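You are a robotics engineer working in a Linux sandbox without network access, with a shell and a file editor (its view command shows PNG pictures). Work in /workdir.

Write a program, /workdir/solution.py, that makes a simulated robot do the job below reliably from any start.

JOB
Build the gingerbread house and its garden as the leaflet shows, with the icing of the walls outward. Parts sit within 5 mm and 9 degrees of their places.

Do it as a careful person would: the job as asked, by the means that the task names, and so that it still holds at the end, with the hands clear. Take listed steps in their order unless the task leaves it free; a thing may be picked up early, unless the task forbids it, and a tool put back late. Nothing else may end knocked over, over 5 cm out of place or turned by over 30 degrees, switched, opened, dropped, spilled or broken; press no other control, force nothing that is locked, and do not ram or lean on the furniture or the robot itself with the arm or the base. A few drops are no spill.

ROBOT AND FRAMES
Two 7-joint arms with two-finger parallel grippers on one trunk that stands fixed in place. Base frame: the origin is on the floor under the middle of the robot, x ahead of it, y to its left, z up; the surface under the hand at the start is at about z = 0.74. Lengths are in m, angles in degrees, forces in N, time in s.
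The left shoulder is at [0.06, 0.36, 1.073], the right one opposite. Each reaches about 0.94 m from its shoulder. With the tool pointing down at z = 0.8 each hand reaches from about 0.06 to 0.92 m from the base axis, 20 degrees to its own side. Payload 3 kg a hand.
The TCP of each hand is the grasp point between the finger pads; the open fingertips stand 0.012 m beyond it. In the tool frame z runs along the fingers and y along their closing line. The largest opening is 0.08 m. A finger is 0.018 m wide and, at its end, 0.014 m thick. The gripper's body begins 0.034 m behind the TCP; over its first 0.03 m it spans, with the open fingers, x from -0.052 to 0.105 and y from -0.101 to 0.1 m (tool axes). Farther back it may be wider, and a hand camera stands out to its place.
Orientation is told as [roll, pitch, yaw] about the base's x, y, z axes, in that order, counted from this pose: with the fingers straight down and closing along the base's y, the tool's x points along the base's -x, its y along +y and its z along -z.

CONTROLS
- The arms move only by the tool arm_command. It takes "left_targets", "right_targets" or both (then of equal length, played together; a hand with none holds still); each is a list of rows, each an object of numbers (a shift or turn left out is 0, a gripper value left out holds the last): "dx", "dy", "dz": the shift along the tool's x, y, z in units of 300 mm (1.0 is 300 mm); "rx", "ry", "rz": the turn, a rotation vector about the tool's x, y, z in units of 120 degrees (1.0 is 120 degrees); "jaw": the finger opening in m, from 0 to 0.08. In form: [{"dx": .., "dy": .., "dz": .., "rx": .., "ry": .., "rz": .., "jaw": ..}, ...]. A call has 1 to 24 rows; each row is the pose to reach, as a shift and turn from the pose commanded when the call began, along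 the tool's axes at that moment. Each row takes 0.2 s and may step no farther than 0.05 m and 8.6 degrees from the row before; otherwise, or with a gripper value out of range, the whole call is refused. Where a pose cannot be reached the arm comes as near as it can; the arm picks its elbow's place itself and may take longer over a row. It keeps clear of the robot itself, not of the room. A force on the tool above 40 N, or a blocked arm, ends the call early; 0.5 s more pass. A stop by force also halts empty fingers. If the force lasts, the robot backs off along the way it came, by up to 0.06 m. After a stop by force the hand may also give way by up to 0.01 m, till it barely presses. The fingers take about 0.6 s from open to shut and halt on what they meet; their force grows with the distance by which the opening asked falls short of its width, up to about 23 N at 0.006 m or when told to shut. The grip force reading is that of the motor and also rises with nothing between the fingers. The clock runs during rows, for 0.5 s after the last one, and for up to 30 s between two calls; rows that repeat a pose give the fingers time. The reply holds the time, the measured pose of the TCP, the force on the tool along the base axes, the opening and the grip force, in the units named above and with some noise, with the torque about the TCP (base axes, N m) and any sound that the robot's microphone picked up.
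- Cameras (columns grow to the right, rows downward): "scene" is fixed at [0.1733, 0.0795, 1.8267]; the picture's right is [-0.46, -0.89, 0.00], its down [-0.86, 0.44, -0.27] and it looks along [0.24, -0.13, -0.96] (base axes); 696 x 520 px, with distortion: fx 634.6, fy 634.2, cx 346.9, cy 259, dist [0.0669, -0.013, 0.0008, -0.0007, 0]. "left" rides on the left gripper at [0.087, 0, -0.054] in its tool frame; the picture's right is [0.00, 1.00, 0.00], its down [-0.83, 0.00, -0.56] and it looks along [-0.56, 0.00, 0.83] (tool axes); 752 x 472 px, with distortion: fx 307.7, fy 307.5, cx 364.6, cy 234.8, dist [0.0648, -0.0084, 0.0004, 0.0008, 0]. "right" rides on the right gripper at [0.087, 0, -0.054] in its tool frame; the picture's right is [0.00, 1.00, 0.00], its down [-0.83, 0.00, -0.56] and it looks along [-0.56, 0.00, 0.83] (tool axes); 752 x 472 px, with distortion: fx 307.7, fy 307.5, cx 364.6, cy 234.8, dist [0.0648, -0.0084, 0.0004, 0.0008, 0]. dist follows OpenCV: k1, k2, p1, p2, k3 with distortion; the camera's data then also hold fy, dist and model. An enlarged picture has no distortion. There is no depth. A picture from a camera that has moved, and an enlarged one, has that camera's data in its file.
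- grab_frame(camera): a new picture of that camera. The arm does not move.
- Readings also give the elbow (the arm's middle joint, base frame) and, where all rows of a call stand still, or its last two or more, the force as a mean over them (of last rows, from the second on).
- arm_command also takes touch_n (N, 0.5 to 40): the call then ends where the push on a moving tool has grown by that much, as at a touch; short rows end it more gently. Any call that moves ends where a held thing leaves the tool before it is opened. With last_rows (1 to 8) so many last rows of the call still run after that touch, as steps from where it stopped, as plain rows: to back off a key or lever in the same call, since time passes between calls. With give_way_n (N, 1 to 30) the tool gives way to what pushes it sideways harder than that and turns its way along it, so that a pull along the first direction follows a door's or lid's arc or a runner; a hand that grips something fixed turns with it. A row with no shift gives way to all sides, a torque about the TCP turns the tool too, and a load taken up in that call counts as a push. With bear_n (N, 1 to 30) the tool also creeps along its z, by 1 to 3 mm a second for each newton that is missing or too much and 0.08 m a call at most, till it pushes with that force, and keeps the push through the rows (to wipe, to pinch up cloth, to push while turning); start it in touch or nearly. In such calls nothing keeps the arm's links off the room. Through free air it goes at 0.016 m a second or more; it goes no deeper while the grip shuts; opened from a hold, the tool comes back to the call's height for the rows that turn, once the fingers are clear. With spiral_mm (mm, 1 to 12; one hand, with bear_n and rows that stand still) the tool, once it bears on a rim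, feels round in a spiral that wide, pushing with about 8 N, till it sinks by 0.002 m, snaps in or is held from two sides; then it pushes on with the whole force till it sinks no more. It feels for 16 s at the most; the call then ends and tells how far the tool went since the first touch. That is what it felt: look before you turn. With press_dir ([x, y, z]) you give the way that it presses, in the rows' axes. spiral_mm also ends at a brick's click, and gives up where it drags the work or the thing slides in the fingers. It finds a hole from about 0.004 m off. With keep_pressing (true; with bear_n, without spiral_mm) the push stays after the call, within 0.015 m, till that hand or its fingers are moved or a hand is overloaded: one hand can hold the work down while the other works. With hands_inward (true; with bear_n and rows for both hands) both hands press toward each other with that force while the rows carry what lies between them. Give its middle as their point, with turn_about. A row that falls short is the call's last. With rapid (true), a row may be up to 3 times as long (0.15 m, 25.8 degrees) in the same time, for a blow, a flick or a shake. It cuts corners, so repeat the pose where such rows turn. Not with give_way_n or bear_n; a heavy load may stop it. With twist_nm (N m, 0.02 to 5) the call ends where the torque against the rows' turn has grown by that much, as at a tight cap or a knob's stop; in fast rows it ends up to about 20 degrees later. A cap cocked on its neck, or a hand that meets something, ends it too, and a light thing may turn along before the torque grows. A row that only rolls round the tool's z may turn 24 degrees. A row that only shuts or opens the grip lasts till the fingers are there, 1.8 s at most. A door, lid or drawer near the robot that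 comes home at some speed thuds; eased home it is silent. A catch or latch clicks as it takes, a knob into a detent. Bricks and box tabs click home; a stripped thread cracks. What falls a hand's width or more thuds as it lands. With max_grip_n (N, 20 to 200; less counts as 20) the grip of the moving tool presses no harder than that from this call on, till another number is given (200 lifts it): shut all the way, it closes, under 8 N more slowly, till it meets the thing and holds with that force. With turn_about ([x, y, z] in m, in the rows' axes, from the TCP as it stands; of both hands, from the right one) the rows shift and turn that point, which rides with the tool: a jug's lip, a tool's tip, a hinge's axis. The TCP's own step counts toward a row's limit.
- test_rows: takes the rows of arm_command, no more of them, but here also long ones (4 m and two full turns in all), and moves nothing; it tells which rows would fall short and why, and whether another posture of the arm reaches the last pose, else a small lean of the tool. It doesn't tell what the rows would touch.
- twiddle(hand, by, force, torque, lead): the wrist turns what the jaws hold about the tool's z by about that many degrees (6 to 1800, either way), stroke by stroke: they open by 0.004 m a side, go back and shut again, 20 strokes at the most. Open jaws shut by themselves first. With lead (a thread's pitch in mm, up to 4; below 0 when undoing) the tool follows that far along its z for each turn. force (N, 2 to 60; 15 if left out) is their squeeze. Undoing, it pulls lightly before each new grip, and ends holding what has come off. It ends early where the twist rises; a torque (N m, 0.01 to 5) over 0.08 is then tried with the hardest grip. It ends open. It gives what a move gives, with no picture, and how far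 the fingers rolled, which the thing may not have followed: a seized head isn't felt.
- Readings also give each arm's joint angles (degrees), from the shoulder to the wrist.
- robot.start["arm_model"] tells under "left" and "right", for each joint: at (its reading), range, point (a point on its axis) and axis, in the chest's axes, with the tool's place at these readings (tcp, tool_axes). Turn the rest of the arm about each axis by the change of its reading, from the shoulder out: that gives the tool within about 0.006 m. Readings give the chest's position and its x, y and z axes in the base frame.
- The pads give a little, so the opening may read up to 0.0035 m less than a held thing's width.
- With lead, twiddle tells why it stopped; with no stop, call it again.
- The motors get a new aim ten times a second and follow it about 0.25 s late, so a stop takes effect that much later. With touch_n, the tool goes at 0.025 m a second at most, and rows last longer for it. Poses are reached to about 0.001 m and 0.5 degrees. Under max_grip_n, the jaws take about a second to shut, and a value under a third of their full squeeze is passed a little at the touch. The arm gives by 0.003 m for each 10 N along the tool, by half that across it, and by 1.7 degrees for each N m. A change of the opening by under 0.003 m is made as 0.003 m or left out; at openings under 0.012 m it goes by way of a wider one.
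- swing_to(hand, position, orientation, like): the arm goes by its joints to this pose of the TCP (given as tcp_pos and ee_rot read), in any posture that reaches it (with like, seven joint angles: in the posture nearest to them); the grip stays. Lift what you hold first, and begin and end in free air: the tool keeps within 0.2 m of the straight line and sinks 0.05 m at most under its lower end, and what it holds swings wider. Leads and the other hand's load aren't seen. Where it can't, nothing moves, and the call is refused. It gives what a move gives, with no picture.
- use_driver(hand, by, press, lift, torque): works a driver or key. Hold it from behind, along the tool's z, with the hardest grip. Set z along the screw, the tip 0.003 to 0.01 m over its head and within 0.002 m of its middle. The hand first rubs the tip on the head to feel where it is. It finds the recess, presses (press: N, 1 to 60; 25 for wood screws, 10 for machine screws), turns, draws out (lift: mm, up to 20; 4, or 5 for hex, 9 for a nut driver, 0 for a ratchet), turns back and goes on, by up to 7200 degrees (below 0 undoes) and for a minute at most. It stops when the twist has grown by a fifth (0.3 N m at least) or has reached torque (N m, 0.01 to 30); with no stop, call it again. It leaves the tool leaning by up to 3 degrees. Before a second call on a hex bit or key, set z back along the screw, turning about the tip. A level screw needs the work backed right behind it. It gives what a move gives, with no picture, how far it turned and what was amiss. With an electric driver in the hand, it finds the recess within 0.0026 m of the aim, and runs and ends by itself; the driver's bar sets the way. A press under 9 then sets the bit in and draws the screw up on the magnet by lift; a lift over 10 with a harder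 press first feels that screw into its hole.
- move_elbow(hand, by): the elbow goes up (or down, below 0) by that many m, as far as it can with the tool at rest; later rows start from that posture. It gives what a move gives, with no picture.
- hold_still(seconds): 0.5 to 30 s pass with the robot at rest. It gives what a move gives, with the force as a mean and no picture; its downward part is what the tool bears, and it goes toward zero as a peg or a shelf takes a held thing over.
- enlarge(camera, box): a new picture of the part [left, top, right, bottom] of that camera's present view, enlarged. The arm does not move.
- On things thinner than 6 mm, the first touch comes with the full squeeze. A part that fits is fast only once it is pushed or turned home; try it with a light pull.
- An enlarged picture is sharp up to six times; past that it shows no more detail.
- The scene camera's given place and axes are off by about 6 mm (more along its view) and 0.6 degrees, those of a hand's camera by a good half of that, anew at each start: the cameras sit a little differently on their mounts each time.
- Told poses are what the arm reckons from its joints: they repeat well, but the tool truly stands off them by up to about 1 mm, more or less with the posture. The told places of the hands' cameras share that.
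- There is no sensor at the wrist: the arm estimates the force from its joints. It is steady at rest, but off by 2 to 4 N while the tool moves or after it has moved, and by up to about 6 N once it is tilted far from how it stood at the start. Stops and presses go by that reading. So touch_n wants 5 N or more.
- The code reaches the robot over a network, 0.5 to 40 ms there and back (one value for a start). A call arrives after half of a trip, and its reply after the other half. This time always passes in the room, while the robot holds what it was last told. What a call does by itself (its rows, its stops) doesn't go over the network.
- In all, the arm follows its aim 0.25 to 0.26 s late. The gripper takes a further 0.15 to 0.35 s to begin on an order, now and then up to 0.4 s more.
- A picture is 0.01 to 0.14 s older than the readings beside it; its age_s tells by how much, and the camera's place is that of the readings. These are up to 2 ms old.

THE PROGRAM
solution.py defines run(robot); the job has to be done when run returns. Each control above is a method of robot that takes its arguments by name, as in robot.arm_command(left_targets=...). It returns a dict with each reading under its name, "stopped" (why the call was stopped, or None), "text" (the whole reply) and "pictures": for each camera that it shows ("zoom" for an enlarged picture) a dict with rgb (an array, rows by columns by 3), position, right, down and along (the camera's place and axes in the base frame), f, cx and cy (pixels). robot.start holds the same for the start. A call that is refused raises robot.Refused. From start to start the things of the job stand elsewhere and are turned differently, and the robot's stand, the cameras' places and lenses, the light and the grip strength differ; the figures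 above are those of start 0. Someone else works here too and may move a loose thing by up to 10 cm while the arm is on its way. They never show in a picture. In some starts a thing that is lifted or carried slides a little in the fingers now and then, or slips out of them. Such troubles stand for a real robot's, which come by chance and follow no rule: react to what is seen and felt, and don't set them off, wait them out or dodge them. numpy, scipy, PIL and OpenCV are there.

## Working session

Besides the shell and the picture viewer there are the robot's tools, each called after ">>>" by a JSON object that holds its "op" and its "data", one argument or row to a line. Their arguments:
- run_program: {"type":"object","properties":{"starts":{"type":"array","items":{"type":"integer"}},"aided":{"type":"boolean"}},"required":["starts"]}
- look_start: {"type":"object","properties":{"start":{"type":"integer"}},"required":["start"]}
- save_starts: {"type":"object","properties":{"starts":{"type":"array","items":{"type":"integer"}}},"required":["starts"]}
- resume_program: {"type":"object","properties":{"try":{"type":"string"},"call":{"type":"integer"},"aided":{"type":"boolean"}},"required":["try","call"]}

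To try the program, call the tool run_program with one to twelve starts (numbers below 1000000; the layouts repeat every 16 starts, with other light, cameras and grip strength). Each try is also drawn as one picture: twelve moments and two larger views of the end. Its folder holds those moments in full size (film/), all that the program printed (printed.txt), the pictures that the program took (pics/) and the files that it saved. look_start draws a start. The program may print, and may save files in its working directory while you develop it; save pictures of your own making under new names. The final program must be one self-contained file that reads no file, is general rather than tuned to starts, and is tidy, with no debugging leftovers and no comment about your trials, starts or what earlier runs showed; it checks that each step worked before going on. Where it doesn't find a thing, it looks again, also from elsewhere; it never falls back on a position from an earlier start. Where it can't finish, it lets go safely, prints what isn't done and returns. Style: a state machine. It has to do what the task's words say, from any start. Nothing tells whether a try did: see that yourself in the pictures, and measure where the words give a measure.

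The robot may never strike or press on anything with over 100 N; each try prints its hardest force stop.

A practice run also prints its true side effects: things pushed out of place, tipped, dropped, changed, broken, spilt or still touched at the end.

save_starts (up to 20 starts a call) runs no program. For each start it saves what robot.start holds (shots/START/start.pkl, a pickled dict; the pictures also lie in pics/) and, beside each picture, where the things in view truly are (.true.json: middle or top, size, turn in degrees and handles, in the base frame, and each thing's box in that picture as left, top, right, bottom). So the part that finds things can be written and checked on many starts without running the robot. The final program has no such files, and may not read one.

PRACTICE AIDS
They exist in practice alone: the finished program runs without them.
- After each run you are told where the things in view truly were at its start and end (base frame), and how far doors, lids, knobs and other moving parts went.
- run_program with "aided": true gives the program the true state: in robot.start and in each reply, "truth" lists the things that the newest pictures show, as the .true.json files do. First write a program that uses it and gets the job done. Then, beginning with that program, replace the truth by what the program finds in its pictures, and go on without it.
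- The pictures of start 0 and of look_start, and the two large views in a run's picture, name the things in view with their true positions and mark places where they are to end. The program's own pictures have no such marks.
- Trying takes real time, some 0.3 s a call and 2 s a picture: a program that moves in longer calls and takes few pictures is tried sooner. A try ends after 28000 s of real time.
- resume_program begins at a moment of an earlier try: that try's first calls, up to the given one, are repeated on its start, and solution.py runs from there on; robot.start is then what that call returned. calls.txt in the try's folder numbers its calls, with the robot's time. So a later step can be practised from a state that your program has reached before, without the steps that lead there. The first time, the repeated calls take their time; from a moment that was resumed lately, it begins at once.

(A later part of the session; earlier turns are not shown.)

```bash
cd /workdir && grep -n "^def \|^class \|    def " dev/src/10_geometry.py dev/src/30_vision.py dev/src/35_search.py | cut -c1-170; sed -n '/^def fit(/,/^def calibrate/p' dev/src/30_vision.py; cat dev/debug.py; cat dev/ed.py dev/w27.py
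```

```text
dev/src/10_geometry.py:24:def frame(place=(0, 0, 0), rx=0.0, ry=0.0, rz=0.0):
dev/src/10_geometry.py:32:def twist(vector):
dev/src/10_geometry.py:42:def offset(origin, pose):
dev/src/10_geometry.py:48:def inverse(pose):
dev/src/10_geometry.py:52:def moved(pose, points):
dev/src/10_geometry.py:60:def shifted(pose, shift):
dev/src/10_geometry.py:66:def raised(pose, height):
dev/src/10_geometry.py:70:def norm(vectors):
dev/src/10_geometry.py:74:def unit(vectors):
dev/src/10_geometry.py:78:def angle(a, b):
dev/src/10_geometry.py:82:def heading(vector):
dev/src/10_geometry.py:86:def ramp(value, zero, one):
dev/src/30_vision.py:5:def likeness(rgb, white=None):
dev/src/30_vision.py:29:def channels(colour):
dev/src/30_vision.py:34:def in_glare(body, colour, behind):
dev/src/30_vision.py:40:def cast(origin, rays, bodies):
dev/src/30_vision.py:55:def crossing(planes, starts, ways):
dev/src/30_vision.py:65:class Camera:
dev/src/30_vision.py:68:    def __init__(self, picture, pose, hands):
dev/src/30_vision.py:76:    def origin(self):
dev/src/30_vision.py:79:    def project(self, points):
dev/src/30_vision.py:92:    def sees(self, points, scene, margin=2.0):
dev/src/30_vision.py:97:    def outline(self, body, scene):
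dev/src/30_vision.py:115:    def information(self, body, scene, point):
dev/src/30_vision.py:122:class View(Camera):
dev/src/30_vision.py:125:    def __init__(self, picture, pose, hands, gain):
dev/src/30_vision.py:130:    def sample(self, image, points):
dev/src/30_vision.py:135:    def tint(self, points):
dev/src/30_vision.py:141:    def cover(self, bodies, colour=-1):
dev/src/30_vision.py:151:    def map(self, colour):
dev/src/30_vision.py:158:    def edges(self, body, scene, reach):
dev/src/30_vision.py:184:    def fill(self, body, scene):
dev/src/30_vision.py:199:    def streaks(self, lines, scene):
dev/src/30_vision.py:209:    def icing(self, wall, scene):
dev/src/30_vision.py:222:def fit(body, views, scene, spread=FREE, reaches=(5, 3, 2, 1.5), axes=None):
dev/src/30_vision.py:233:    def as_seen(k):
dev/src/30_vision.py:236:    def misses(k, edges):
dev/src/30_vision.py:265:def fit_either(body, views, scene, tight, loose, margin, axes=None):
dev/src/30_vision.py:272:def plan_view(views, colour, xs, ys, z):
dev/src/30_vision.py:279:def match_template(views, colour, z, template, area, step, yaws, count=1):
dev/src/30_vision.py:299:def slab_template(shape):
dev/src/30_vision.py:301:    def weights(x, y):
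dev/src/30_vision.py:311:def leaflet_template(x, y):
dev/src/30_vision.py:316:def calibrate(shots, base):
dev/src/30_vision.py:325:    def unpack(x):
dev/src/30_vision.py:328:    def errors(x):
dev/src/35_search.py:3:def ground(points, slabs, table):
dev/src/35_search.py:12:class Search:
dev/src/35_search.py:17:    def __init__(self, kind, colours, views, scene, floor):
dev/src/35_search.py:27:    def round_plate(self):
dev/src/35_search.py:35:    def unexplained(self, view, colour):
dev/src/35_search.py:46:    def seeds(self, area, count):
dev/src/35_search.py:61:    def agreement(self, poses, weights):
dev/src/35_search.py:63:        def seen(colour, points, worths):
dev/src/35_search.py:76:    def distinct(self, poses, count, turn):
dev/src/35_search.py:84:    def climb(self, poses, weights, resting):
dev/src/35_search.py:97:    def guesses(self, seed):
dev/src/35_search.py:106:    def fits(self, seeds):
def fit(body, views, scene, spread=FREE, reaches=(5, 3, 2, 1.5), axes=None):
    """Moves the body's outline onto the edges in the views.

    spread is how far it may shift along and turn about the given axes (else its own).  The result's quality,
    from 0 to 1, tells how well all views agree with it, and last the same for the last view alone.
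    """
    axes = shifted(body.pose, body.centre - body.pose[:3, 3]) if axes is None else axes
    start, count = inverse(axes) @ body.pose, len(views)
    prior = np.r_[spread, np.repeat([0.7] * (count - 1) + [0.15], 3)] ** -2.0
    state, information = np.zeros(6 + 3 * count), np.diag(prior)

    def as_seen(k):
        return Body(body.shape, axes @ shifted(twist(state[:6]), state[6 + 3 * k:9 + 3 * k]) @ start)

    def misses(k, edges):
        points = moved(as_seen(k).pose, edges.point)
        return points, ((points - edges.seen) * edges.normal).sum(1)

    found = {}
    for reach in reaches:
        found = {k: edges for k, view in enumerate(views) if (edges := view.edges(as_seen(k), scene, reach))}
        for tolerance in np.array([0.6, 0.35, 0.2, 0.2]) * reach:
            information, pull = np.diag(prior), -prior * state
            for k, edges in found.items():
                points, miss = misses(k, edges)
                normals = edges.normal @ axes[:3, :3]
                slopes = np.zeros((len(miss), len(state)))
                slopes[:, :3] = slopes[:, 6 + 3 * k:9 + 3 * k] = normals
                slopes[:, 3:6] = np.radians(np.cross(moved(inverse(axes), points) - state[:3], normals))
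                weight = 1 / (1 + (miss / max(tolerance, 0.6 * edges.pixel)) ** 2) ** 1.5
                weight *= min(1, 60 / edges.expected) / (0.15 + 0.4 * edges.pixel) ** 2
                information += slopes.T * weight @ slopes
                pull -= slopes.T * weight @ miss
            state += np.linalg.solve(information, pull)
    scores = np.zeros((count, 3))
    for k, edges in found.items():
        support = ramp(np.abs(misses(k, edges)[1]) / (0.3 + 0.7 * edges.pixel), 2, 1).sum()
        fill, shown = views[k].fill(as_seen(k), scene)
        scores[k] = *np.multiply((min(support / edges.expected, 1), support), ramp(fill, 0.1, 0.75)), shown
    quality = scores[:, 0] @ scores[:, 2] / max(scores[:, 2].sum(), 0.25)
    return Fit(axes @ twist(state[:6]) @ start, quality, scores[-1, 0], scores[:, 1].sum(), inverse(information)[:6, :6])


def fit_either(body, views, scene, tight, loose, margin, axes=None):
    """The fit within the tight spread, unless one within the loose spread is better by the margin."""
    near = fit(body, views, scene, tight, (2.5, 1.5), axes)
    far = fit(body, views, scene, loose, (8, 5, 3, 2, 1.5), axes)
    return far if far.quality > near.quality + margin else near


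def plan_view(views, colour, xs, ys, z):
    """What the views show of a colour on a level, as an array over (y, x) from -1 to 1; 0 where none sees it."""
    points = np.stack(np.broadcast_arrays(xs[None, :], ys[:, None], z), -1)
    values = np.array([view.sample(view.map(colour), points)[0] for view in views])
    return np.float32(values.sum(0) / np.maximum((values != 0).sum(0), 1))


def match_template(views, colour, z, template, area, step, yaws, count=1):
    """The best places and turns, as (score, pose), of a template on a level: a function of x and y to weights."""
    xs, ys = np.arange(*area[0], step), np.arange(*area[1], step)
    top = plan_view(views, colour, xs, ys, z)
    x, y = np.meshgrid(*[np.arange(-int(230 / step), int(230 / step) + 1) * step] * 2)
    best, turn = np.full(top.shape, -1, np.float32), np.zeros(top.shape)
    for yaw in yaws:
        cos, sin = np.cos(np.radians(yaw)), np.sin(np.radians(yaw))
        weights = np.float32(template(cos * x + sin * y, cos * y - sin * x))
        score = cv2.filter2D(top, -1, weights / np.abs(weights).sum(), borderType=cv2.BORDER_CONSTANT)
        turn[score > best] = yaw
        best = np.maximum(best, score)
    peaks = []
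    for _ in range(count):
        row, column = np.unravel_index(np.argmax(best), best.shape)
        peaks.append((best[row, column], frame((xs[column], ys[row], z), rz=turn[row, column])))
        best[np.hypot(xs - xs[column], ys[:, None] - ys[row]) < 200] = -1
    return peaks


def slab_template(shape):
    """Weights for the top of a slab: for its face, against a band round it and against its holes."""
    def weights(x, y):
        beyond = np.maximum(np.abs(x) - shape.corners[:, 0].max(), np.abs(y) - shape.corners[:, 1].max())
        result = np.select([beyond < -20, beyond < 0, beyond < 16], [0.25, 1.0, -1.0])
        for hole in shape.holes:
            (x0, y0, _), (x1, y1, _) = hole.min(0), hole.max(0)
            result[(x > x0) & (x < x1) & (y > y0) & (y < y1)] = -4
        return result
    return weights


def leaflet_template(x, y):
    """Weights for the foot of a leaflet that leans toward +y."""
    return np.select([(np.abs(x) < 205) & (y > 0) & (y < 30), (np.abs(x) < 228) & (y > -22) & (y < 8)], [1.0, -1.0])


def calibrate(shots, base):
# ---- development only
import pickle, time, traceback, sys, warnings
warnings.filterwarnings('ignore',message='Gimbal')
_LOG=open('log.txt','w',buffering=1); _REC=[]; _VIEWS={}; _N=[0]; _JOB=[None]; _TRUTH=[[]]; _STATE=['']
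_NAMES={id(v):k for k,v in list(globals().items()) if isinstance(v,Shape)}
np.set_printoptions(precision=1,suppress=True,linewidth=200)
def _py(T): return np.r_[T[:3,3],Rotation.from_matrix(T[:3,:3]).as_euler('xyz',degrees=True)]
def _log(*a): print(*a,file=_LOG)
def _idx(j): return -1 if j is None or j.step is None else [s is j.step for s in STEPS].index(True)
def _pack(bs): return [(_NAMES[id(b.shape)],b.pose.copy()) for b in bs]
_sq=Shape.squashed; _KEEP=[]
def _squashed(self,axis,ratio):
    n=_sq(self,axis,ratio); _NAMES[id(n)]=_NAMES[id(self)]; _KEEP.append(n); n.sq=(axis.copy(),ratio); return n
Shape.squashed=_squashed
_call=Rig.call
def _rcall(self,control,**kw):
    _N[0]+=1
    try: r=_call(self,control,**kw)
    except Setback as e:
        _N[0]-=1; _log('   REFUSED',_N[0],str(e)[:100],{k:np.round(v,3).tolist() if k!='hand' else v for k,v in kw.items() if 'targets' not in k},[a.joints.tolist() for a in self.arms]); raise
    if r.get('truth'): _TRUTH[0]=r['truth']
    if r.get('stopped'): _log('   STOP',_N[0],control,r['stopped'][:200].replace('stopped in row','row'),[np.round(r[h+'_wrist_force'],1) for h in('left','right')])
    snd=[l for l in r.get('text','').split('\n') if 'sound' in l.lower() or 'heard' in l.lower()]
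    if snd: _log('   SOUND',_N[0],snd)
    return r
Rig.call=_rcall
_look=Arm.look
def _alook(self,*a,**k):
    v=_look(self,*a,**k); v.n=_N[0]; v.arm=self; v.truth=_TRUTH[0]; return v
Arm.look=_alook
_fit=fit
def fit(body,views,scene,*a,**k):
    f=_fit(body,views,scene,*a,**k); who=sys._getframe(1).f_code.co_name
    if who=='refine': _RF.append(f); return f
    if who=='fit_either': who=sys._getframe(2).f_code.co_name
    if who=='<genexpr>': who='rival'
    if who!='fits' and not (who=='rival' and f.quality<.5): _note(who,body,views,scene,f)
    return f
def _note(who,body,views,scene,f):
    nm=_NAMES[id(body.shape)]; c=moved(f.pose,body.shape.centre)
    _REC.append(dict(who=who,step=_idx(_JOB[0]),state=_STATE[0],name=nm,sq=getattr(body.shape,'sq',None),start=body.pose.copy(),pose=f.pose,q=f.quality,scene=_pack(scene),
        views=[dict(n=v.n,pose=v.pose.copy(),focus=v.focus,middle=v.middle,lens=v.lens,hands=_pack(v.hands),gain=v.arm.gain) for v in views]))
    P=moved(f.pose,body.shape.corners); mid=(P.min(0)+P.max(0))/2
    tr=[(np.array(t['centre'])*1000-mid,t.get('tilt')) for t in views[-1].truth if 'centre' in t and norm(np.array(t['centre'])*1000-mid)<9 and who!='anchor'][:1]
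    _log(f'   #{len(_REC)-1} {who} {nm} v{[v.n for v in views]} q={f.quality:.2f}/{f.last:.2f} s{f.support:.0f} d={offset(body.pose,f.pose)}',*(['T',*tr[0]] if tr else []))
_refine=refine; _RF=[]
def refine(kind,pose,views,scene,floor,again=True):
    _RF.clear(); f=_refine(kind,pose,views,scene,floor,again); _note('refine',Body(kind.shape,pose),views,scene,f)
    _log('      at',_py(f.pose),'rivals',[(round(float(g.quality),2),round(float(angle(g.pose[:3,2],f.pose[:3,2])))) for g in sorted(_RF,key=lambda g:-g.quality) if angle(g.pose[:3,2],f.pose[:3,2])>30][:2]); return f
_pry=World.pry
def _wpry(self,part):
    _log('   NOTE pry',part.kind.name,part.trace.round()); _pry(self,part); _log('   pried',part.pose is not None)
World.pry=_wpry
_face=World.face
def _wface(self,part,views):
    p=part.pose; _face(self,part,views)
    if part.pose is not p: _log('   NOTE FLIPPED',part.kind.name)
World.face=_wface
def _wrap(name):
    m=getattr(Job,name)
    def w(self):
        _JOB[0]=self; _STATE[0]=name; t=time.process_time(); n=_N[0]
        if name!='next': _log(f'{_idx(self)} {name.upper()} call {n} clock {self.world.rig.readings["clock"]:.0f}')
        try: r=m(self)
        except Setback as e:
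            _log('   SETBACK',e); raise
        finally:
            if time.process_time()-t>3: _log(f'   cpu {time.process_time()-t:.1f}')
        if name=='plan' and r is State.PICK:
            p=self.route; _log(f'   {self.part.kind.name} {p.arm.name} cost {p.cost:.1f} w {p.hold.width} hold {_py(p.hold.tool@DOWN)} gap {p.pick.gap} tool {_py(p.pick.tool@DOWN)}')
            if not any(p.hold is h for h in self.part.kind.holds) or p.pick.way[:2].any() or p.relay: _log(f'   NOTE {"chance "*(not any(p.hold is h for h in self.part.kind.holds))}{"lean "*bool(p.pick.way[:2].any())}{"relay"*bool(p.relay)}')
            if not p.target.step: _log(f'   NOTE detour({self.part.kind.name}{" in hole" if p.target.slab else ""})')
        if name=='pick' and r in(State.CARRY,State.HAND_OVER): _log(f'   opening {self.arm.opening:.1f} squeeze {self.arm.squeeze:.0f} width {self.route.hold.width}')
        if name=='carry': _log(f'   cost {self.stance.cost:.1f} gap {self.stance.gap} drop {self.stance.drop} height {self.height} tool {_py(self.stance.tool@DOWN)}')
        if name=='verify': _log('   placed',np.round(difference(self.part.shape,self.part.pose,self.world.base.pose@self.step.goal),1),'short',round(self.short,1))
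        if name=='measure': _log('   held',offset(inverse(self.route.hold.tool),self.arm.held))
        if name=='next' and _idx(self)>=_STOP: return State.PARK
        if r is State.PARK and name!='inspect' and self.step is not None and _SKIP and not (self.arm and self.arm.load):
            _log('   NOTE SKIPPED'); _SKIPS.append(1); self.candidates()[0].step=self.step; self.inspections=9
            for k in {0:(4,5,6),1:(4,5,6),4:(5,6),5:(6,)}.get(_idx(self),()):
                if any(s is STEPS[k] for s in self.steps_left()): [p for p in self.world.unbuilt() if p.kind is STEPS[k].kind][0].step=STEPS[k]
            if len(_SKIPS)<4: return State.NEXT
        return r
    setattr(Job,name,w)
_STOP=99; _SKIP=True; _SKIPS=[]; Job.PATIENCE=9
for _s in State:
    if _s is not State.DONE: _wrap(_s.name.lower())
_print=print
def print(*a,**k):
    if k: _print(*a,**k)
    elif 'longer' in str(a[0]): _log('   NOTE',*a)
def run(robot):
    try: Job(robot).run()
    except Exception:
        _log(traceback.format_exc()); _print(traceback.format_exc()[-600:])
    finally:
        j=_JOB[0]; _log('END calls',_N[0],'cpu',round(time.process_time()))
        pickle.dump(dict(rec=_REC,parts=[(p.kind.name,p.pose,p.step is not None) for p in j.world.parts],slabs=_pack([s for s in j.world.slabs if s.pose is not None]),leaflets=_pack(j.world.leaflets),
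            arms=[(a.mount,a.shift,a.gain) for a in j.world.arms],start=dict(robot.start),homes=[p.slab is not None for p in j.world.parts]),open('rec.pkl','wb'))

_drag=Strategy.drag
def _sdrag(self,part,*without):
    d=_drag(self,part,*without)
    if d and sys._getframe(1).f_code.co_name=='drag': _log(f'   NOTE {"drag" if d.push[2] else "push"}({part.kind.name} {d.shift[:2].round()} cost {d.stance.cost:.1f} way {d.stance.way[:2]} tool {_py(d.stance.tool@DOWN)})')
    return d
Strategy.drag=_sdrag
import glob
def path(f): return f if f.startswith('/') else glob.glob('/workdir/dev/src/'+f+'*')[0]
def sub(f,a,b):
    f=path(f); s=open(f).read(); assert s.count(a)==1,(f,s.count(a),a[:80]); open(f,'w').write(s.replace(a,b))
def between(f,a,z,b):
    """replace from the start of a up to the start of z (or the end if z is None)"""
    f=path(f); s=open(f).read(); assert s.count(a)==1,(f,s.count(a),a); i=s.index(a); j=len(s) if z is None else s.index(z,i+1); open(f,'w').write(s[:i]+b+s[j:])
"""world as recorded at a fit: W(run, idx)"""
from show import *
from sim import Fake
def W(run,k):
    d,R=load(run); r=Fake(); r.start=R['start']; j=Job(r); w=j.world; rec=R['rec'][k]
    w.leaflets=[Body(LEAFLET,p) for n,p in R['leaflets']]
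    kinds={}
    for kd,_ in RACK_PARTS+BOARD_PARTS: kinds[[n for n,v in vars(sol).items() if v is kd.shape][0]]=kd
    L=rec['scene']+[(rec['name'],rec['pose'])]
    for n,p in L:
        if n in('BASE','RACK','BOARD'): getattr(w,n.lower()).pose=p
    for n,p in L:
        if n in kinds:
            q=Part(kinds[n],None,p); q.slab=w.holder(q); w.parts.append(q)
            for s in STEPS:
                if s.kind.shape is q.shape and difference(q.shape,p,w.base.pose@s.goal)[0]<5: q.step=s; q.slab=w.base
    for a,(m,s,g) in zip(w.arms,R['arms']): a.mount,a.shift,a.gain=m,s,g
    return j,d,R
def first(run,name,n=0):
    d,R=load(run); return [k for k,r in enumerate(R['rec']) if r['name']==name][n]
def py(T): return np.r_[T[:3,3],Rotation.from_matrix(T[:3,:3]).as_euler('xyz',degrees=True)].round(1)
```

```bash
cd /workdir && python dev/sum.py 045 | cut -c1-420; grep -n -i "hand_over\|closed to" runs/045_start110/log.txt runs/045_start118/log.txt | cut -c1-220
```

```text
== 045_start108
6@222: #173refi=0.00 r5.2 detour(lollipop) #182refi=0.00 r4.3  [0.2 0.4]s1.0
7@284: r1.0 MEASURE@299[ 0.3 0.4 0.1 -0.2 -1.2 -1. ]  [0.5 1.1]s0.1
11@409: r5.6 MEASURE@431[-0.3 0.4 -0.8 0.4 0.6 0.4] [VERI: the right hand was held up] [STUD: the right hand was held up] [STUD: the right hand was held up] [STUD: the right hand was held up] [STUD: the right hand was held up] [STUD: the right hand was held up] [STUD: the right hand was held up] [STUD: the right hand was held up] [STUD: the right hand was held up] SKIPPED
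13@528: #399fit_=0.44 r1.6 MEASURE@550[-0.8 -1.3 0.5 -1.2 -0.2 1.2]  [0.8 1.7]s-0.0
16@657: r7.8 detour(green gumdrop) r2.9  [1. 0.1]s0.1
END calls 793 cpu 205
== 045_start109
1@91: l0.8 stop(PI99 arm_command row 3 (left hand): the held thing left the tool; the commanded pose is now the)  [1.1 0.7]s0.4
2@123: l0.7 stop(PI131 arm_command row 2 (left hand): the held thing left the tool; the commanded pose is now the) [PICK: the left hand was held up] MEASURE@137[ 1.3 0.2 -0.9 0.2 -0. 0.4]  [1. 0.4]s0.1
3@167: l1.5 stop(PI176 arm_command row 1 (left hand): the held thing left the tool; the commanded pose is now the) [PICK: the left hand was held up] MEASURE@181[-0.4 -0.2 -1.1 -0.2 -0.1 0.5] stop(SE200)  [0.9 1.9]s1.2
6@267: r5.1 detour(lollipop) r4.8 stop(CA319 swing_to stopped (right hand): the held thing left the tool; the commanded pose is now the) [CARR: the right arm was stopped: stopped (right hand): the held thing left the tool; the commanded pose is n] SEARCH@322 r5.3 #248appr=0.00 #249refi=0.01 #250refi=0.01 r6.2 #253appr=0.43 MEASURE@362[0. 0. 0. 0. 0. 0.] [VERI: does not sit in its place] SEARCH@394 [SEAR: not found] S
7@513: l1.0 MEASURE@530[ 6.8 -0.3 -2.8 -0.7 -1.5 0.3] stop(AL545) [ALIG: the left hand was held up] MEASURE@549[ 1.5 -0.2 -20.7 -0.2 0.9 0.2]  [1.1 2.3]s0.3
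11@661: r5.5 MEASURE@682[-0.1 0.1 -0.7 0.4 -0.6 0.2] [VERI: does not sit in its place] l1.3 MEASURE@744[ 0.1 -0.1 0. -0.2 -0.1 0.4]  [1.3 2.7]s0.1
13@827: r1.7 stop(CA848 swing_to stopped (right hand): the held thing left the tool; the commanded pose is now the) [CARR: the right arm was stopped: stopped (right hand): the held thing left the tool; the commanded pose is n] SEARCH@852 #661fit_=0.00 #662fit_=0.00 #663fit_=0.34 #665refi=0.45 DRAG@869 drag(candy cane [-17. -95.] cost -5.9 way [0. 0.] tool [515.4  16.9 787.6  12.7 -11.9   0.1]) stop(DR877) #671refi=0.
17@1091: cpu60.1 l10.3  [0.4 0.1]s0.4
END calls 1226 cpu 473
== 045_start110
0@60: DRAG@66 push(lollipop [-144.   -4.] cost -8.7 way [0. 0.] tool [ 534.9 -276.   757.6    2.    -1.1   91.5]) l0.6  [0.9 1.1]s-0.5
11@390: cpu28.6 l20.8 chance relay [HAND: the fingers closed to 33 mm] [HAND: the fingers closed to 33 mm] [HAND: the fingers closed to 33 mm] [RECO: there is no place to put down] [RECO: there is no place to put down] [RECO: there is no place to put down] [RECO: there is no place to put down] [RECO: there is no place to put down] [RECO: there is no place to put down] [RECO: there is no place to put down] [RECO: ther
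17@677: l10.8 detour(red gumdrop) MEASURE@706[-1.1 -0.1 -0.2 -1. 1.6 -0.1] r7.6  [0.2 0. ]s0.4
18@766: l3.7 stop(SE784) stop(SE785) [SEAT: was held up 7 mm over its place] MEASURE@789[ 0.9 0.4 -0.1 0.6 -0.6 0.2]  [0.5 1.2]s0.5
19@820: r3.5 stop(PI824) [PICK: the left hand was held up] r6.0 REF826 REF826 REF826 REF826 REF826 REF826 REF827 REF827 REF827 REF827 REF827 REF827 REF828 REF828 REF828 REF828 REF828 REF828 REF828 REF828 REF829 REF829 stop(SE848) stop(SE849) [SEAT: was held up 6 mm over its place] MEASURE@853[-0.5 0.3 -1.6 -0.2 0.4 -0.5]  [0.8 0.9]s-1.0
END calls 889 cpu 309
== 045_start111
0@60: l10.5 chance detour(lollipop) l0.6  [0.6 0.6]s-0.6
11@385: r4.8 detour(lollipop) r6.5 MEASURE@433[ 0.1 -0.6 -0.9 1.1 0.4 0.2]  [2.2 3.8]s0.1
13@521: #377fit_=0.49 r2.1 MEASURE@543[-1.6 -2. -0.3 -1.6 2. 1.5]  [1.5 2.7]s-0.3
17@670: cpu36.7 r6.7 detour(red gumdrop) r4.0  [0.8 0.1]s-0.1
END calls 798 cpu 244
== 045_start112
0@60: DRAG@67 push(sugar stick [-128.   -5.] cost -7.1 way [0. 0.] tool [ 548.5 -168.7  757.9    1.6    0.4  -87.1]) #73refi=0.25 #76fit_=0.00 #77fit_=0.00 l0.6  [0.4 0.5]s-0.4
6@262: r7.1 MEASURE@283[ 0.7 0.2 0.3 1. -0.7 1.3]  [0.5 0.4]s0.3
13@517: #395fit_=0.48 r2.3 MEASURE@540[-1.9 -0.8 -1. -0.7 1. 0.7]  [0.7 1. ]s-0.1
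END calls 768 cpu 225
== 045_start113
3@155: l2.2 MEASURE@171[ -0.7 -0.9 -15.1 -0.5 0. 0.1]  [3.7 0.8]s-0.3
6@257: r5.1 detour(lollipop) r5.7  [0.6 0.6]s-0.2
11@428: r5.7 #304appr=0.00 #305refi=0.00 SEARCH@455 #310fit_=0.36 #316fit_=0.01 #317fit_=0.00 r5.7 stop(CA483 swing_to stopped (right hand): the held thing left the tool; the commanded pose is now the) SOUND 483 ['heard: thud'] [CARR: the right arm was stopped: stopped (right hand): the held thing left the tool; the commanded pose is n] SEARCH@487 #324fit_=0.00 #325fit_=0.04 #328refi=0.35 #331refi=0.46 DRAG@506 drag(
13@660: l8.9 detour(red gumdrop) r3.5 MEASURE@715[ 0.3 0. 0.3 -0.5 -0.9 -0.6]  [1.5 2.7]s-0.1
14@744: r5.4 detour(red gumdrop) r6.3  [1.3 0.1]s-0.5
17@864: r12.7 detour(red gumdrop) r3.8  [0.4 0.1]s-0.3
END calls 975 cpu 421
== 045_start114
11@352: r3.9 detour(lollipop) r5.6 MEASURE@403[-0.1 -0.2 -0.4 0.5 -0.1 0.2] [VERI: does not sit in its place] l1.2 MEASURE@466[-0.1 -0.1 -0.6 0. 0.5 0.1] stop(SE485)  [0.7 1.1]s0.4
14@608: r6.5 MEASURE@630[ 1.6 -0. -0.4 0.2 -5.5 0.6]  [1.3 0.1]s1.2
15@658: r3.9 detour(green gumdrop) r6.6  [1.2 0.1]s-0.1
16@716: r4.2 detour(green gumdrop) r3.1  [0.3 0.1]s0.3
18@804: l2.8 stop(SE821) stop(SE822) [SEAT: was held up 9 mm over its place] MEASURE@826[ 0.8 0.2 -1.2 0.2 -1.8 0.2]  [0.6 0.8]s-0.4
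END calls 907 cpu 265
== 045_start115
11@366: l4.7 detour(lollipop) r8.1 MEASURE@427[-0.2 0.1 0.1 0.5 -0.6 0.4]  [1.9 4.4]s0.2
15@602: r6.5 MEASURE@624[ 4. -0. -7.2 0.1 -2.7 0.1]  [1.5 0.1]s0.4
19@749: r7.0 stop(SE768) stop(SE769) [SEAT: was held up 4 mm over its place] MEASURE@773[ 0.6 -0.4 -0.8 0.3 -0.2 -0.7] stop(SE791) stop(SE792) [SEAT: was held up 5 mm over its place] MEASURE@796[-0. -0.2 -0.5 0.5 -0.1 -0.4] stop(SE815) [SEAT: the base was not seen in its place] MEASURE@837[ 0.5 -0.5 -0.9 0.9 0.5 -1.4]  [0.6 1.7]s0.4
END calls 880 cpu 248
== 045_start116
11@362: l5.5 MEASURE@388[ 0. 0. 0.6 -0.1 0.5 0.5] [VERI: does not sit in its place] l1.7 MEASURE@447[ 1.2 0. -0.3 0. 0.2 0.8] stop(SE465)  [1.2 2.6]s0.2
19@736: l9.2 stop(SE752)  [1. 0.2]s-0.0
END calls 782 cpu 191
== 045_start117
1@90: l4.8 detour(sugar stick) l0.8  [0.5 0.6]s-0.6
11@408: r5.8 detour(lollipop) stop(SE434) r6.2 MEASURE@457[-0.3 -0.3 -1.9 -0.9 -0.2 -0.1]  [2.7 2.8]s-0.0
16@668: r5.0 stop(PI685 arm_command row 7 (right hand): the held thing left the tool; the commanded pose is now th) [PICK: the right hand was held up] SEARCH@689 #460fit_=0.00 r4.7  [1. 0.1]s0.5
END calls 831 cpu 233
== 045_start118
4@168: r1.4 stop(CA185 arm_command row 4 (right hand): the held thing left the tool; the commanded pose is now th) [CARR: the right hand was held up] SEARCH@189 r2.5 stop(PI214 arm_command row 7 (right hand): the held thing left the tool; the commanded pose is now th) [PICK: the right hand was held up] SEARCH@217 r2.4  [1. 0.3]s1.4
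11@430: l8.0 MEASURE@456[ 0.1 -0.4 -0.6 -0.6 0.8 0.1] [VERI: does not sit in its place] l1.4 MEASURE@516[-0.1 0.2 -0.8 -0.3 -0.2 -0.4] [VERI: does not sit in its place] l1.4 MEASURE@577[-1.1 0.2 0.8 -0.1 0.2 -0.6]  [1.3 2.8]s0.7
14@712: r7.4 [SEAT: the base was not seen in its place] MEASURE@751[ 0.3 -0. -0.2 0.1 -0.2 0. ]  [0.6 0.1]s0.5
18@873: l2.6 stop(CA885 arm_command row 4 (left hand): the held thing left the tool; the commanded pose is now the) [CARR: the left hand was held up] SEARCH@888 #654fit_=0.00 #655fit_=0.01 #656fit_=0.01 r3.3 stop(SE915) stop(SE916) [SEAT: was held up 9 mm over its place] MEASURE@920[-0.9 0.2 1.4 -0.3 4.6 -0.2] stop(SE942) stop(SE943) [SEAT: was held up 9 mm over its place] MEASURE@947[-0.8 0.3 3. -0.1 8.2 -0.1] stop(
19@988: DRAG@997 push(fence [  19. -110.] cost -9.3 way [0. 0.] tool [357.4 240.7 755.8  -0.3   0.7  97.7]) r11.2 relay [HAND: the fingers closed to 0 mm] [HAND: the fingers closed to 0 mm] [HAND: the fingers closed to 0 mm] stop(CA1085 arm_command row 15 (right hand): the held thing left the tool; the commanded pose is now t) [CARR: the right hand met something on its way] SEARCH@1089 #736fit_=0.00 #737fit_=0.00 #73
END calls 1221 cpu 347
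== 045_start119
5@198: r11.2 chance detour(roof panel) MEASURE@224[ 1. -1.5 10.5 -9.5 -0.3 1. ] #180refi=0.21 r7.1 chance detour(roof panel) #188refi=0.13 r1.5  [0.8 0.5]s-0.5
6@304: r5.1 detour(lollipop) r5.2  [0.4 0.2]s-0.0
11@469: r5.8 MEASURE@492[ 0. 0.3 -0.1 -1. 0.4 -1.1] [VERI: does not sit in its place] l1.4 MEASURE@550[-0.8 -0.1 -0.5 -0.1 0.1 0.6]  [0.3 0.7]s0.3
14@688: r3.1 detour(red gumdrop) r6.7  [1.4 0.1]s0.4
15@747: r8.1 detour(green gumdrop) r7.0  [1.4 0.1]s0.1
16@805: r7.8 detour(green gumdrop) r3.6  [0.8 0.1]s-0.1
17@863: r13.5 detour(red gumdrop) r4.2  [0.6 0.3]s-0.1
END calls 996 cpu 323
runs/045_start110/log.txt:472:11 HAND_OVER call 411 clock 726
runs/045_start110/log.txt:473:   SETBACK the fingers closed to 33 mm
runs/045_start110/log.txt:475:11 HAND_OVER call 425 clock 763
runs/045_start110/log.txt:476:   SETBACK the fingers closed to 33 mm
runs/045_start110/log.txt:478:11 HAND_OVER call 437 clock 794
runs/045_start110/log.txt:479:   SETBACK the fingers closed to 33 mm
runs/045_start118/log.txt:1162:19 HAND_OVER call 1044 clock 1790
runs/045_start118/log.txt:1163:   SETBACK the fingers closed to 0 mm
runs/045_start118/log.txt:1165:19 HAND_OVER call 1056 clock 1819
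runs/045_start118/log.txt:1166:   SETBACK the fingers closed to 0 mm
runs/045_start118/log.txt:1168:19 HAND_OVER call 1068 clock 1846
runs/045_start118/log.txt:1169:   SETBACK the fingers closed to 0 mm
runs/045_start118/log.txt:1211:19 HAND_OVER call 1143 clock 2026
```

```bash
cd /workdir && sed -n 455,500p runs/045_start110/log.txt | cut -c1-230; echo; sed -n 1150,1235p runs/045_start118/log.txt | cut -c1-200
```

```text
10 VERIFY call 388 clock 655
   #286 follow BASE v[390] q=0.98/0.98 s82 d=[-0.8 -0.7 -0.9 -0.  -0.   0.2]
   #287 anchor BASE v[390] q=0.98/0.98 s82 d=[-0.7 -0.6 -0.7 -0.   0.   0.1]
   #288 judge UPPER_TREE v[390] q=0.68/0.68 s44 d=[-0.2  0.5  0.5  0.1 -0.4  0. ]
   #289 judge UPPER_TREE v[390] q=0.86/0.86 s44 d=[-0.4  1.3 -1.   0.8 -1.2 -1.5]
   placed [1.8 2.1] short -0.7
11 CHOOSE call 390 clock 656
11 STUDY call 390 clock 656
   #290 refine LOLLIPOP v[395, 399] q=0.98/1.00 s135 d=[-0.   0.9  0.5  0.  -0.1  0.1]
      at [ 358.7 -273.2  745.3   90.1   -0.1  102.3] rivals []
11 PLAN call 399 clock 672
   cpu 28.6
   lollipop left cost 20.8 w 29.81149896215766 hold [  2.7   7.5   1.7 -91.1 -32.1   2.1] gap 4 tool [ 357.2 -269.2  752.9    0.1   -1.8   70.1]
   NOTE chance relay
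11 PICK call 399 clock 672
   #291 approach LOLLIPOP v[407] q=0.92/0.92 s65 d=[-0.3  0.2 -0.3 -0.1 -0.6  0. ]
   opening 27.8 squeeze 9 width 29.81149896215766
11 HAND_OVER call 411 clock 726
   SETBACK the fingers closed to 33 mm
11 RECOVER call 425 clock 763
11 HAND_OVER call 425 clock 763
   SETBACK the fingers closed to 33 mm
11 RECOVER call 437 clock 794
11 HAND_OVER call 437 clock 794
   SETBACK the fingers closed to 33 mm
11 RECOVER call 449 clock 824
   SETBACK there is no place to put the part down
11 RECOVER call 449 clock 824
   SETBACK there is no place to put the part down
11 RECOVER call 449 clock 824
   SETBACK there is no place to put the part down
11 RECOVER call 449 clock 824
   SETBACK there is no place to put the part down
11 RECOVER call 449 clock 824
   SETBACK there is no place to put the part down
11 RECOVER call 449 clock 824
   SETBACK there is no place to put the part down
11 RECOVER call 449 clock 824
   SETBACK there is no place to put the part down
11 RECOVER call 449 clock 824
   SETBACK there is no place to put the part down
11 RECOVER call 449 clock 824
   SETBACK there is no place to put the part down
11 LET_GO call 449 clock 824
   STOP 451 arm_command row 11 (left hand): the force on the tool changed by as much as was asked; the commanded pose now lies on the row's line, as far along as the tool got [array([-2.9,  1.7,  2.4]), array([ 0.3, -1.3, -1.1])]
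   NOTE SKIPPED

      at [404.   80.3 744.3  90.    0.  -81.6] rivals []
   cpu 7.7
19 CHOOSE call 1024 clock 1752
19 STUDY call 1024 clock 1752
   #733 refine FENCE v[1027, 1032] q=0.98/0.98 s211 d=[-0.  -0.5  0.6 -0.4  0.   0.1]
      at [403.4  80.2 743.8  89.6  -0.  -81.5] rivals []
19 PLAN call 1032 clock 1765
   fence right cost 11.2 w 44 hold [  0.   11.  -11.5 -90.  -90.    0. ] gap 7 tool [ 414.9   81.9  754.7    0.    -0.4 -171.5]
   NOTE relay
19 PICK call 1032 clock 1765
   #734 approach FENCE v[1040] q=0.97/0.97 s112 d=[-0.7 -0.2  0.3 -0.1 -0.1  0. ]
   opening 41.8 squeeze 8 width 44
19 HAND_OVER call 1044 clock 1790
   SETBACK the fingers closed to 0 mm
19 RECOVER call 1056 clock 1819
19 HAND_OVER call 1056 clock 1819
   SETBACK the fingers closed to 0 mm
19 RECOVER call 1068 clock 1846
19 HAND_OVER call 1068 clock 1846
   SETBACK the fingers closed to 0 mm
19 RECOVER call 1080 clock 1873
19 CARRY call 1080 clock 1873
   STOP 1085 arm_command row 15 (right hand): the held thing left the tool; the commanded pose is now the measured one [array([ 2.4, -1.4, -1. ]), array([-0.7, -1.4, -1.4])]
   SETBACK the right hand met something on its way
19 RECOVER call 1085 clock 1892
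19 SEARCH call 1089 clock 1897
   #735 follow BOARD v[1094, 1097, 1100] q=0.94/0.96 s472 d=[ 0.2  0.2  0.2  0.  -0.   0.1]
   #736 fit_part FENCE v[1094, 1097, 1100] q=0.00/0.00 s0 d=[ 0. -0.  0. -0. -0. -0.]
   #737 fit_part FENCE v[1094, 1097, 1100] q=0.00/0.00 s0 d=[-0. -0. -0. -0. -0. -0.]
   #738 fit_part FENCE v[1094, 1097, 1100] q=0.04/0.00 s12 d=[-0.   0.7 -0.1 -0.8  0.   0.3]
   #739 refine FENCE v[1094, 1097, 1100] q=0.81/0.73 s261 d=[ 0. -0.  0.  0.  0.  0.]
      at [ 544.8 -249.3  762.7   89.9    0.    -5.7] rivals []
   #740 refine FENCE v[1094, 1097, 1100] q=0.81/0.73 s261 d=[  -0.4    2.2   -0.7    0.7  -14.6 -179.3]
      at [ 544.8 -249.3  762.7   89.9    0.    -5.7] rivals []
   cpu 10.2
19 CHOOSE call 1100 clock 1916
19 STUDY call 1100 clock 1916
   #741 refine FENCE v[1103, 1107] q=0.92/0.88 s190 d=[ -2.1   0.8   0.6 -10.3  -0.5   0.5]
      at [ 542.6 -249.7  763.4   79.6   -0.5   -6.2] rivals []
19 PLAN call 1107 clock 1934
   cpu 13.6
19 DRAG call 1107 clock 1934
   NOTE push(fence [135.  49.] cost -9.7 way [0. 0.] tool [ 481.4 -270.5  776.9   -3.9    3.8  109.8])
   #742 approach FENCE v[1111] q=0.74/0.74 s84 d=[ 1.7  0.6 -1.2 -0.  -0.2 -0.3]
   STOP 1115 arm_command row 21 (right hand): the force on the tool changed by as much as was asked; the commanded pose now lies on the row's line, as far along as the tool got [array([2.3, 0.3, 3.1])
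   #743 follow BOARD v[1122, 1125, 1129] q=0.85/0.78 s271 d=[ 0.4 -0.2 -0.4  0.   0.  -0. ]
   #744 refine FENCE v[1122, 1125, 1129] q=0.85/0.74 s290 d=[  9.9   0.1  -0.4  -0.4   0.  179.9]
      at [ 650.1 -212.2  762.1   90.1    0.1   -6.5] rivals []
   #745 refine FENCE v[1122, 1125, 1129] q=0.85/0.74 s290 d=[-10.3  -2.4   6.3  10.5  -0.3  -0.6]
      at [ 650.1 -212.2  762.1   90.1    0.1   -6.5] rivals []
   cpu 13.7
19 CHOOSE call 1129 clock 2000
19 STUDY call 1129 clock 2000
   #746 refine FENCE v[1132, 1135] q=0.93/0.98 s204 d=[ 1.  -0.8 -0.3  0.2 -0.3 -0. ]
      at [ 651.1 -211.9  761.3   90.3    0.1   -6.8] rivals []
19 PLAN call 1135 clock 2011
   fence right cost 12.1 w 44 hold [  0.   11.  -11.5 -90.  -90.    0. ] gap 7 tool [ 652.5 -200.6  772.3   -0.1    0.3  -96.8]
   NOTE relay
19 PICK call 1135 clock 2011
   #747 approach FENCE v[1139] q=0.93/0.93 s107 d=[-0.9  0.   0.1 -0.4  0.2  0.2]
   opening 41.8 squeeze 8 width 44
19 HAND_OVER call 1143 clock 2026
19 CARRY call 1156 clock 2062
   cost 1.7 gap 4 drop 5 height 46 tool [494.5  83.4 792.   -0.  -15.  -90.5]
19 ALIGN call 1160 clock 2073
   #748 follow BASE v[1162] q=0.78/0.78 s30 d=[-0.3  0.   0.4 -0.  -0.  -0.7]
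   #749 anchor BASE v[1162] q=0.64/0.64 s27 d=[-0.7  1.1  0.6  0.  -0.  -0.1]
   #750 has_turned FENCE v[1162] q=0.77/0.77 s62 d=[ 0.2 -0.  -0.3  0.2  0.  -0.1]
   #751 rival FENCE v[1162] q=0.76/0.76 s76 d=[-10.3  -0.3   3.   -0.1  17.1  -0.5]
   #752 rival FENCE v[1162] q=0.76/0.76 s75 d=[-4.5 -0.1  1.5  0.   8.3 -0.3]
   #753 rival FENCE v[1162] q=0.56/0.56 s26 d=[ 4.6 -0.3 -1.2  0.1 -6.3 -0.5]
19 MEASURE call 1162 clock 2074
   #754 follow BASE v[1165] q=0.48/0.48 s33 d=[-1.8  3.2  1.  -0.  -0.   1. ]
   #755 anchor BASE v[1165] q=0.50/0.50 s27 d=[ 0.2 -0.1  0.7  0.  -0.  -0. ]
   #756 anchor BASE v[1169] q=0.29/0.73 s29 d=[ 1.9 -0.9 -0.2 -0.  -0.  -0.3]
   #757 anchor BASE v[1174] q=0.57/0.81 s49 d=[ 0.2 -1.  -0.4 -0.  -0.  -0.2]
   #758 measure FENCE v[1174, 1169, 1165] q=0.93/0.89 s198 d=[-1.   0.4 -2.8  0.4 -0.2  0.5]
   #759 measure FENCE v[1174, 1169, 1165] q=0.93/0.89 s199 d=[-0.9  0.4  3.9  0.4 -0.1  0.5]
   #760 measure FENCE v[1174, 1169, 1165] q=0.93/0.90 s201 d=[-0.8  0.4 10.6  0.4 -0.   0.6]
   #761 measure FENCE v[1174, 1169, 1165] q=0.38/0.24 s72 d=[-4.   0.9 -1.7  1.1 -0.1  1.2]
   #762 measure FENCE v[1174, 1169, 1165] q=0.92/0.90 s200 d=[-10.4   0.3  -0.8   0.2  15.5   0.5]
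   #763 measure FENCE v[1174, 1169, 1165] q=0.89/0.95 s216 d=[  8.7   0.4  -2.    0.2 -15.4   0.6]
   #764 measure FENCE v[1174, 1169, 1165] q=0.51/0.38 s122 d=[ 3.5  0.1 -2.4  0.4 -4.8  0.8]
   cpu 3.6
   held [-1.   0.4 -2.8  0.4 -0.2  0.5]
19 ALIGN call 1174 clock 2096
```

```bash
cd /workdir && grep -l "HAND_OVER" runs/0[34]*/log.txt | while read f; do echo "$f $(grep -A1 HAND_OVER $f | grep -v '^--' | tr '\n' '|' | sed 's/call [0-9]* clock [0-9]*//g' | cut -c1-260)"; done
```

```text
runs/041_start90/log.txt 10 HAND_OVER |10 CARRY |
runs/043_start32/log.txt 8 HAND_OVER |8 CARRY |
runs/043_start33/log.txt 19 HAND_OVER |19 CARRY |
runs/043_start34/log.txt 8 HAND_OVER |8 CARRY |
runs/043_start36/log.txt 8 HAND_OVER |8 CARRY |10 HAND_OVER |10 CARRY |
runs/043_start38/log.txt 10 HAND_OVER |10 CARRY |
runs/044_start44/log.txt 3 HAND_OVER |3 CARRY |8 HAND_OVER |8 CARRY |11 HAND_OVER |11 CARRY |13 HAND_OVER |13 CARRY |
runs/044_start45/log.txt 3 HAND_OVER |3 CARRY |8 HAND_OVER |8 CARRY |13 HAND_OVER |13 CARRY |
runs/044_start47/log.txt 1 HAND_OVER |1 CARRY |8 HAND_OVER |8 CARRY |11 HAND_OVER |11 CARRY |13 HAND_OVER |13 CARRY |19 HAND_OVER |19 CARRY |
runs/044_start49/log.txt 1 HAND_OVER |1 CARRY |8 HAND_OVER |8 CARRY |13 HAND_OVER |13 CARRY |19 HAND_OVER |19 CARRY |
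runs/044_start50/log.txt 11 HAND_OVER |11 CARRY |13 HAND_OVER |13 CARRY |
runs/044_start51/log.txt 3 HAND_OVER |3 CARRY |10 HAND_OVER |10 CARRY |11 HAND_OVER |11 CARRY |13 HAND_OVER |13 CARRY |
runs/044_start52/log.txt 13 HAND_OVER |13 CARRY |19 HAND_OVER |19 CARRY |
runs/044_start54/log.txt 8 HAND_OVER |8 CARRY |13 HAND_OVER |13 CARRY |
runs/044_start59/log.txt 10 HAND_OVER |10 CARRY |11 HAND_OVER |11 CARRY |
runs/045_start109/log.txt 13 HAND_OVER |13 CARRY |
runs/045_start110/log.txt 11 HAND_OVER |   SETBACK the fingers closed to 33 mm|11 HAND_OVER |   SETBACK the fingers closed to 33 mm|11 HAND_OVER |   SETBACK the fingers closed to 33 mm|
runs/045_start118/log.txt 19 HAND_OVER |   SETBACK the fingers closed to 0 mm|19 HAND_OVER |   SETBACK the fingers closed to 0 mm|19 HAND_OVER |   SETBACK the fingers closed to 0 mm|19 HAND_OVER |19 CARRY |
```

```bash
cd /workdir && grep -n "^11 " runs/045_start108/log.txt | head -30; sed -n '445,470p' runs/045_start108/calls.txt | cut -c1-260
```

```text
484:11 CHOOSE call 409 clock 683
485:11 STUDY call 409 clock 683
488:11 PLAN call 417 clock 696
490:11 PICK call 417 clock 696
493:11 CARRY call 425 clock 710
495:11 ALIGN call 429 clock 723
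503:11 MEASURE call 431 clock 724
516:11 ALIGN call 442 clock 739
524:11 ALIGN call 446 clock 743
532:11 SEAT call 448 clock 744
540:11 RELEASE call 454 clock 751
541:11 VERIFY call 458 clock 757
549:11 RECOVER call 465 clock 774
550:11 CHOOSE call 465 clock 774
551:11 STUDY call 465 clock 774
553:11 RECOVER call 466 clock 775
554:11 CHOOSE call 466 clock 775
555:11 STUDY call 466 clock 775
557:11 RECOVER call 467 clock 776
558:11 CHOOSE call 467 clock 776
559:11 STUDY call 467 clock 776
561:11 RECOVER call 468 clock 778
562:11 CHOOSE call 468 clock 778
563:11 STUDY call 468 clock 778
565:11 RECOVER call 469 clock 780
566:11 CHOOSE call 469 clock 780
567:11 STUDY call 469 clock 780
569:11 RECOVER call 470 clock 781
570:11 CHOOSE call 470 clock 781
571:11 STUDY call 470 clock 781
445 741.3 s arm_command
446 743.2 s arm_command
447 744.3 s hold_still
448 744.3 s grab_frame
449 745.8 s arm_command
450 748.9 s arm_command
451 749.9 s hold_still
452 750.0 s grab_frame
453 751.0 s hold_still
454 751.1 s enlarge
455 752.4 s arm_command
456 753.9 s arm_command
457 755.2 s arm_command
458 756.6 s arm_command
459 757.6 s hold_still
460 757.6 s grab_frame
461 758.8 s hold_still
462 758.8 s enlarge
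463 764.2 s arm_command
464 770.3 s arm_command
465 773.7 s arm_command
466 774.9 s arm_command
467 776.4 s arm_command
468 778.0 s arm_command
469 779.7 s arm_command
470 781.4 s arm_command
```

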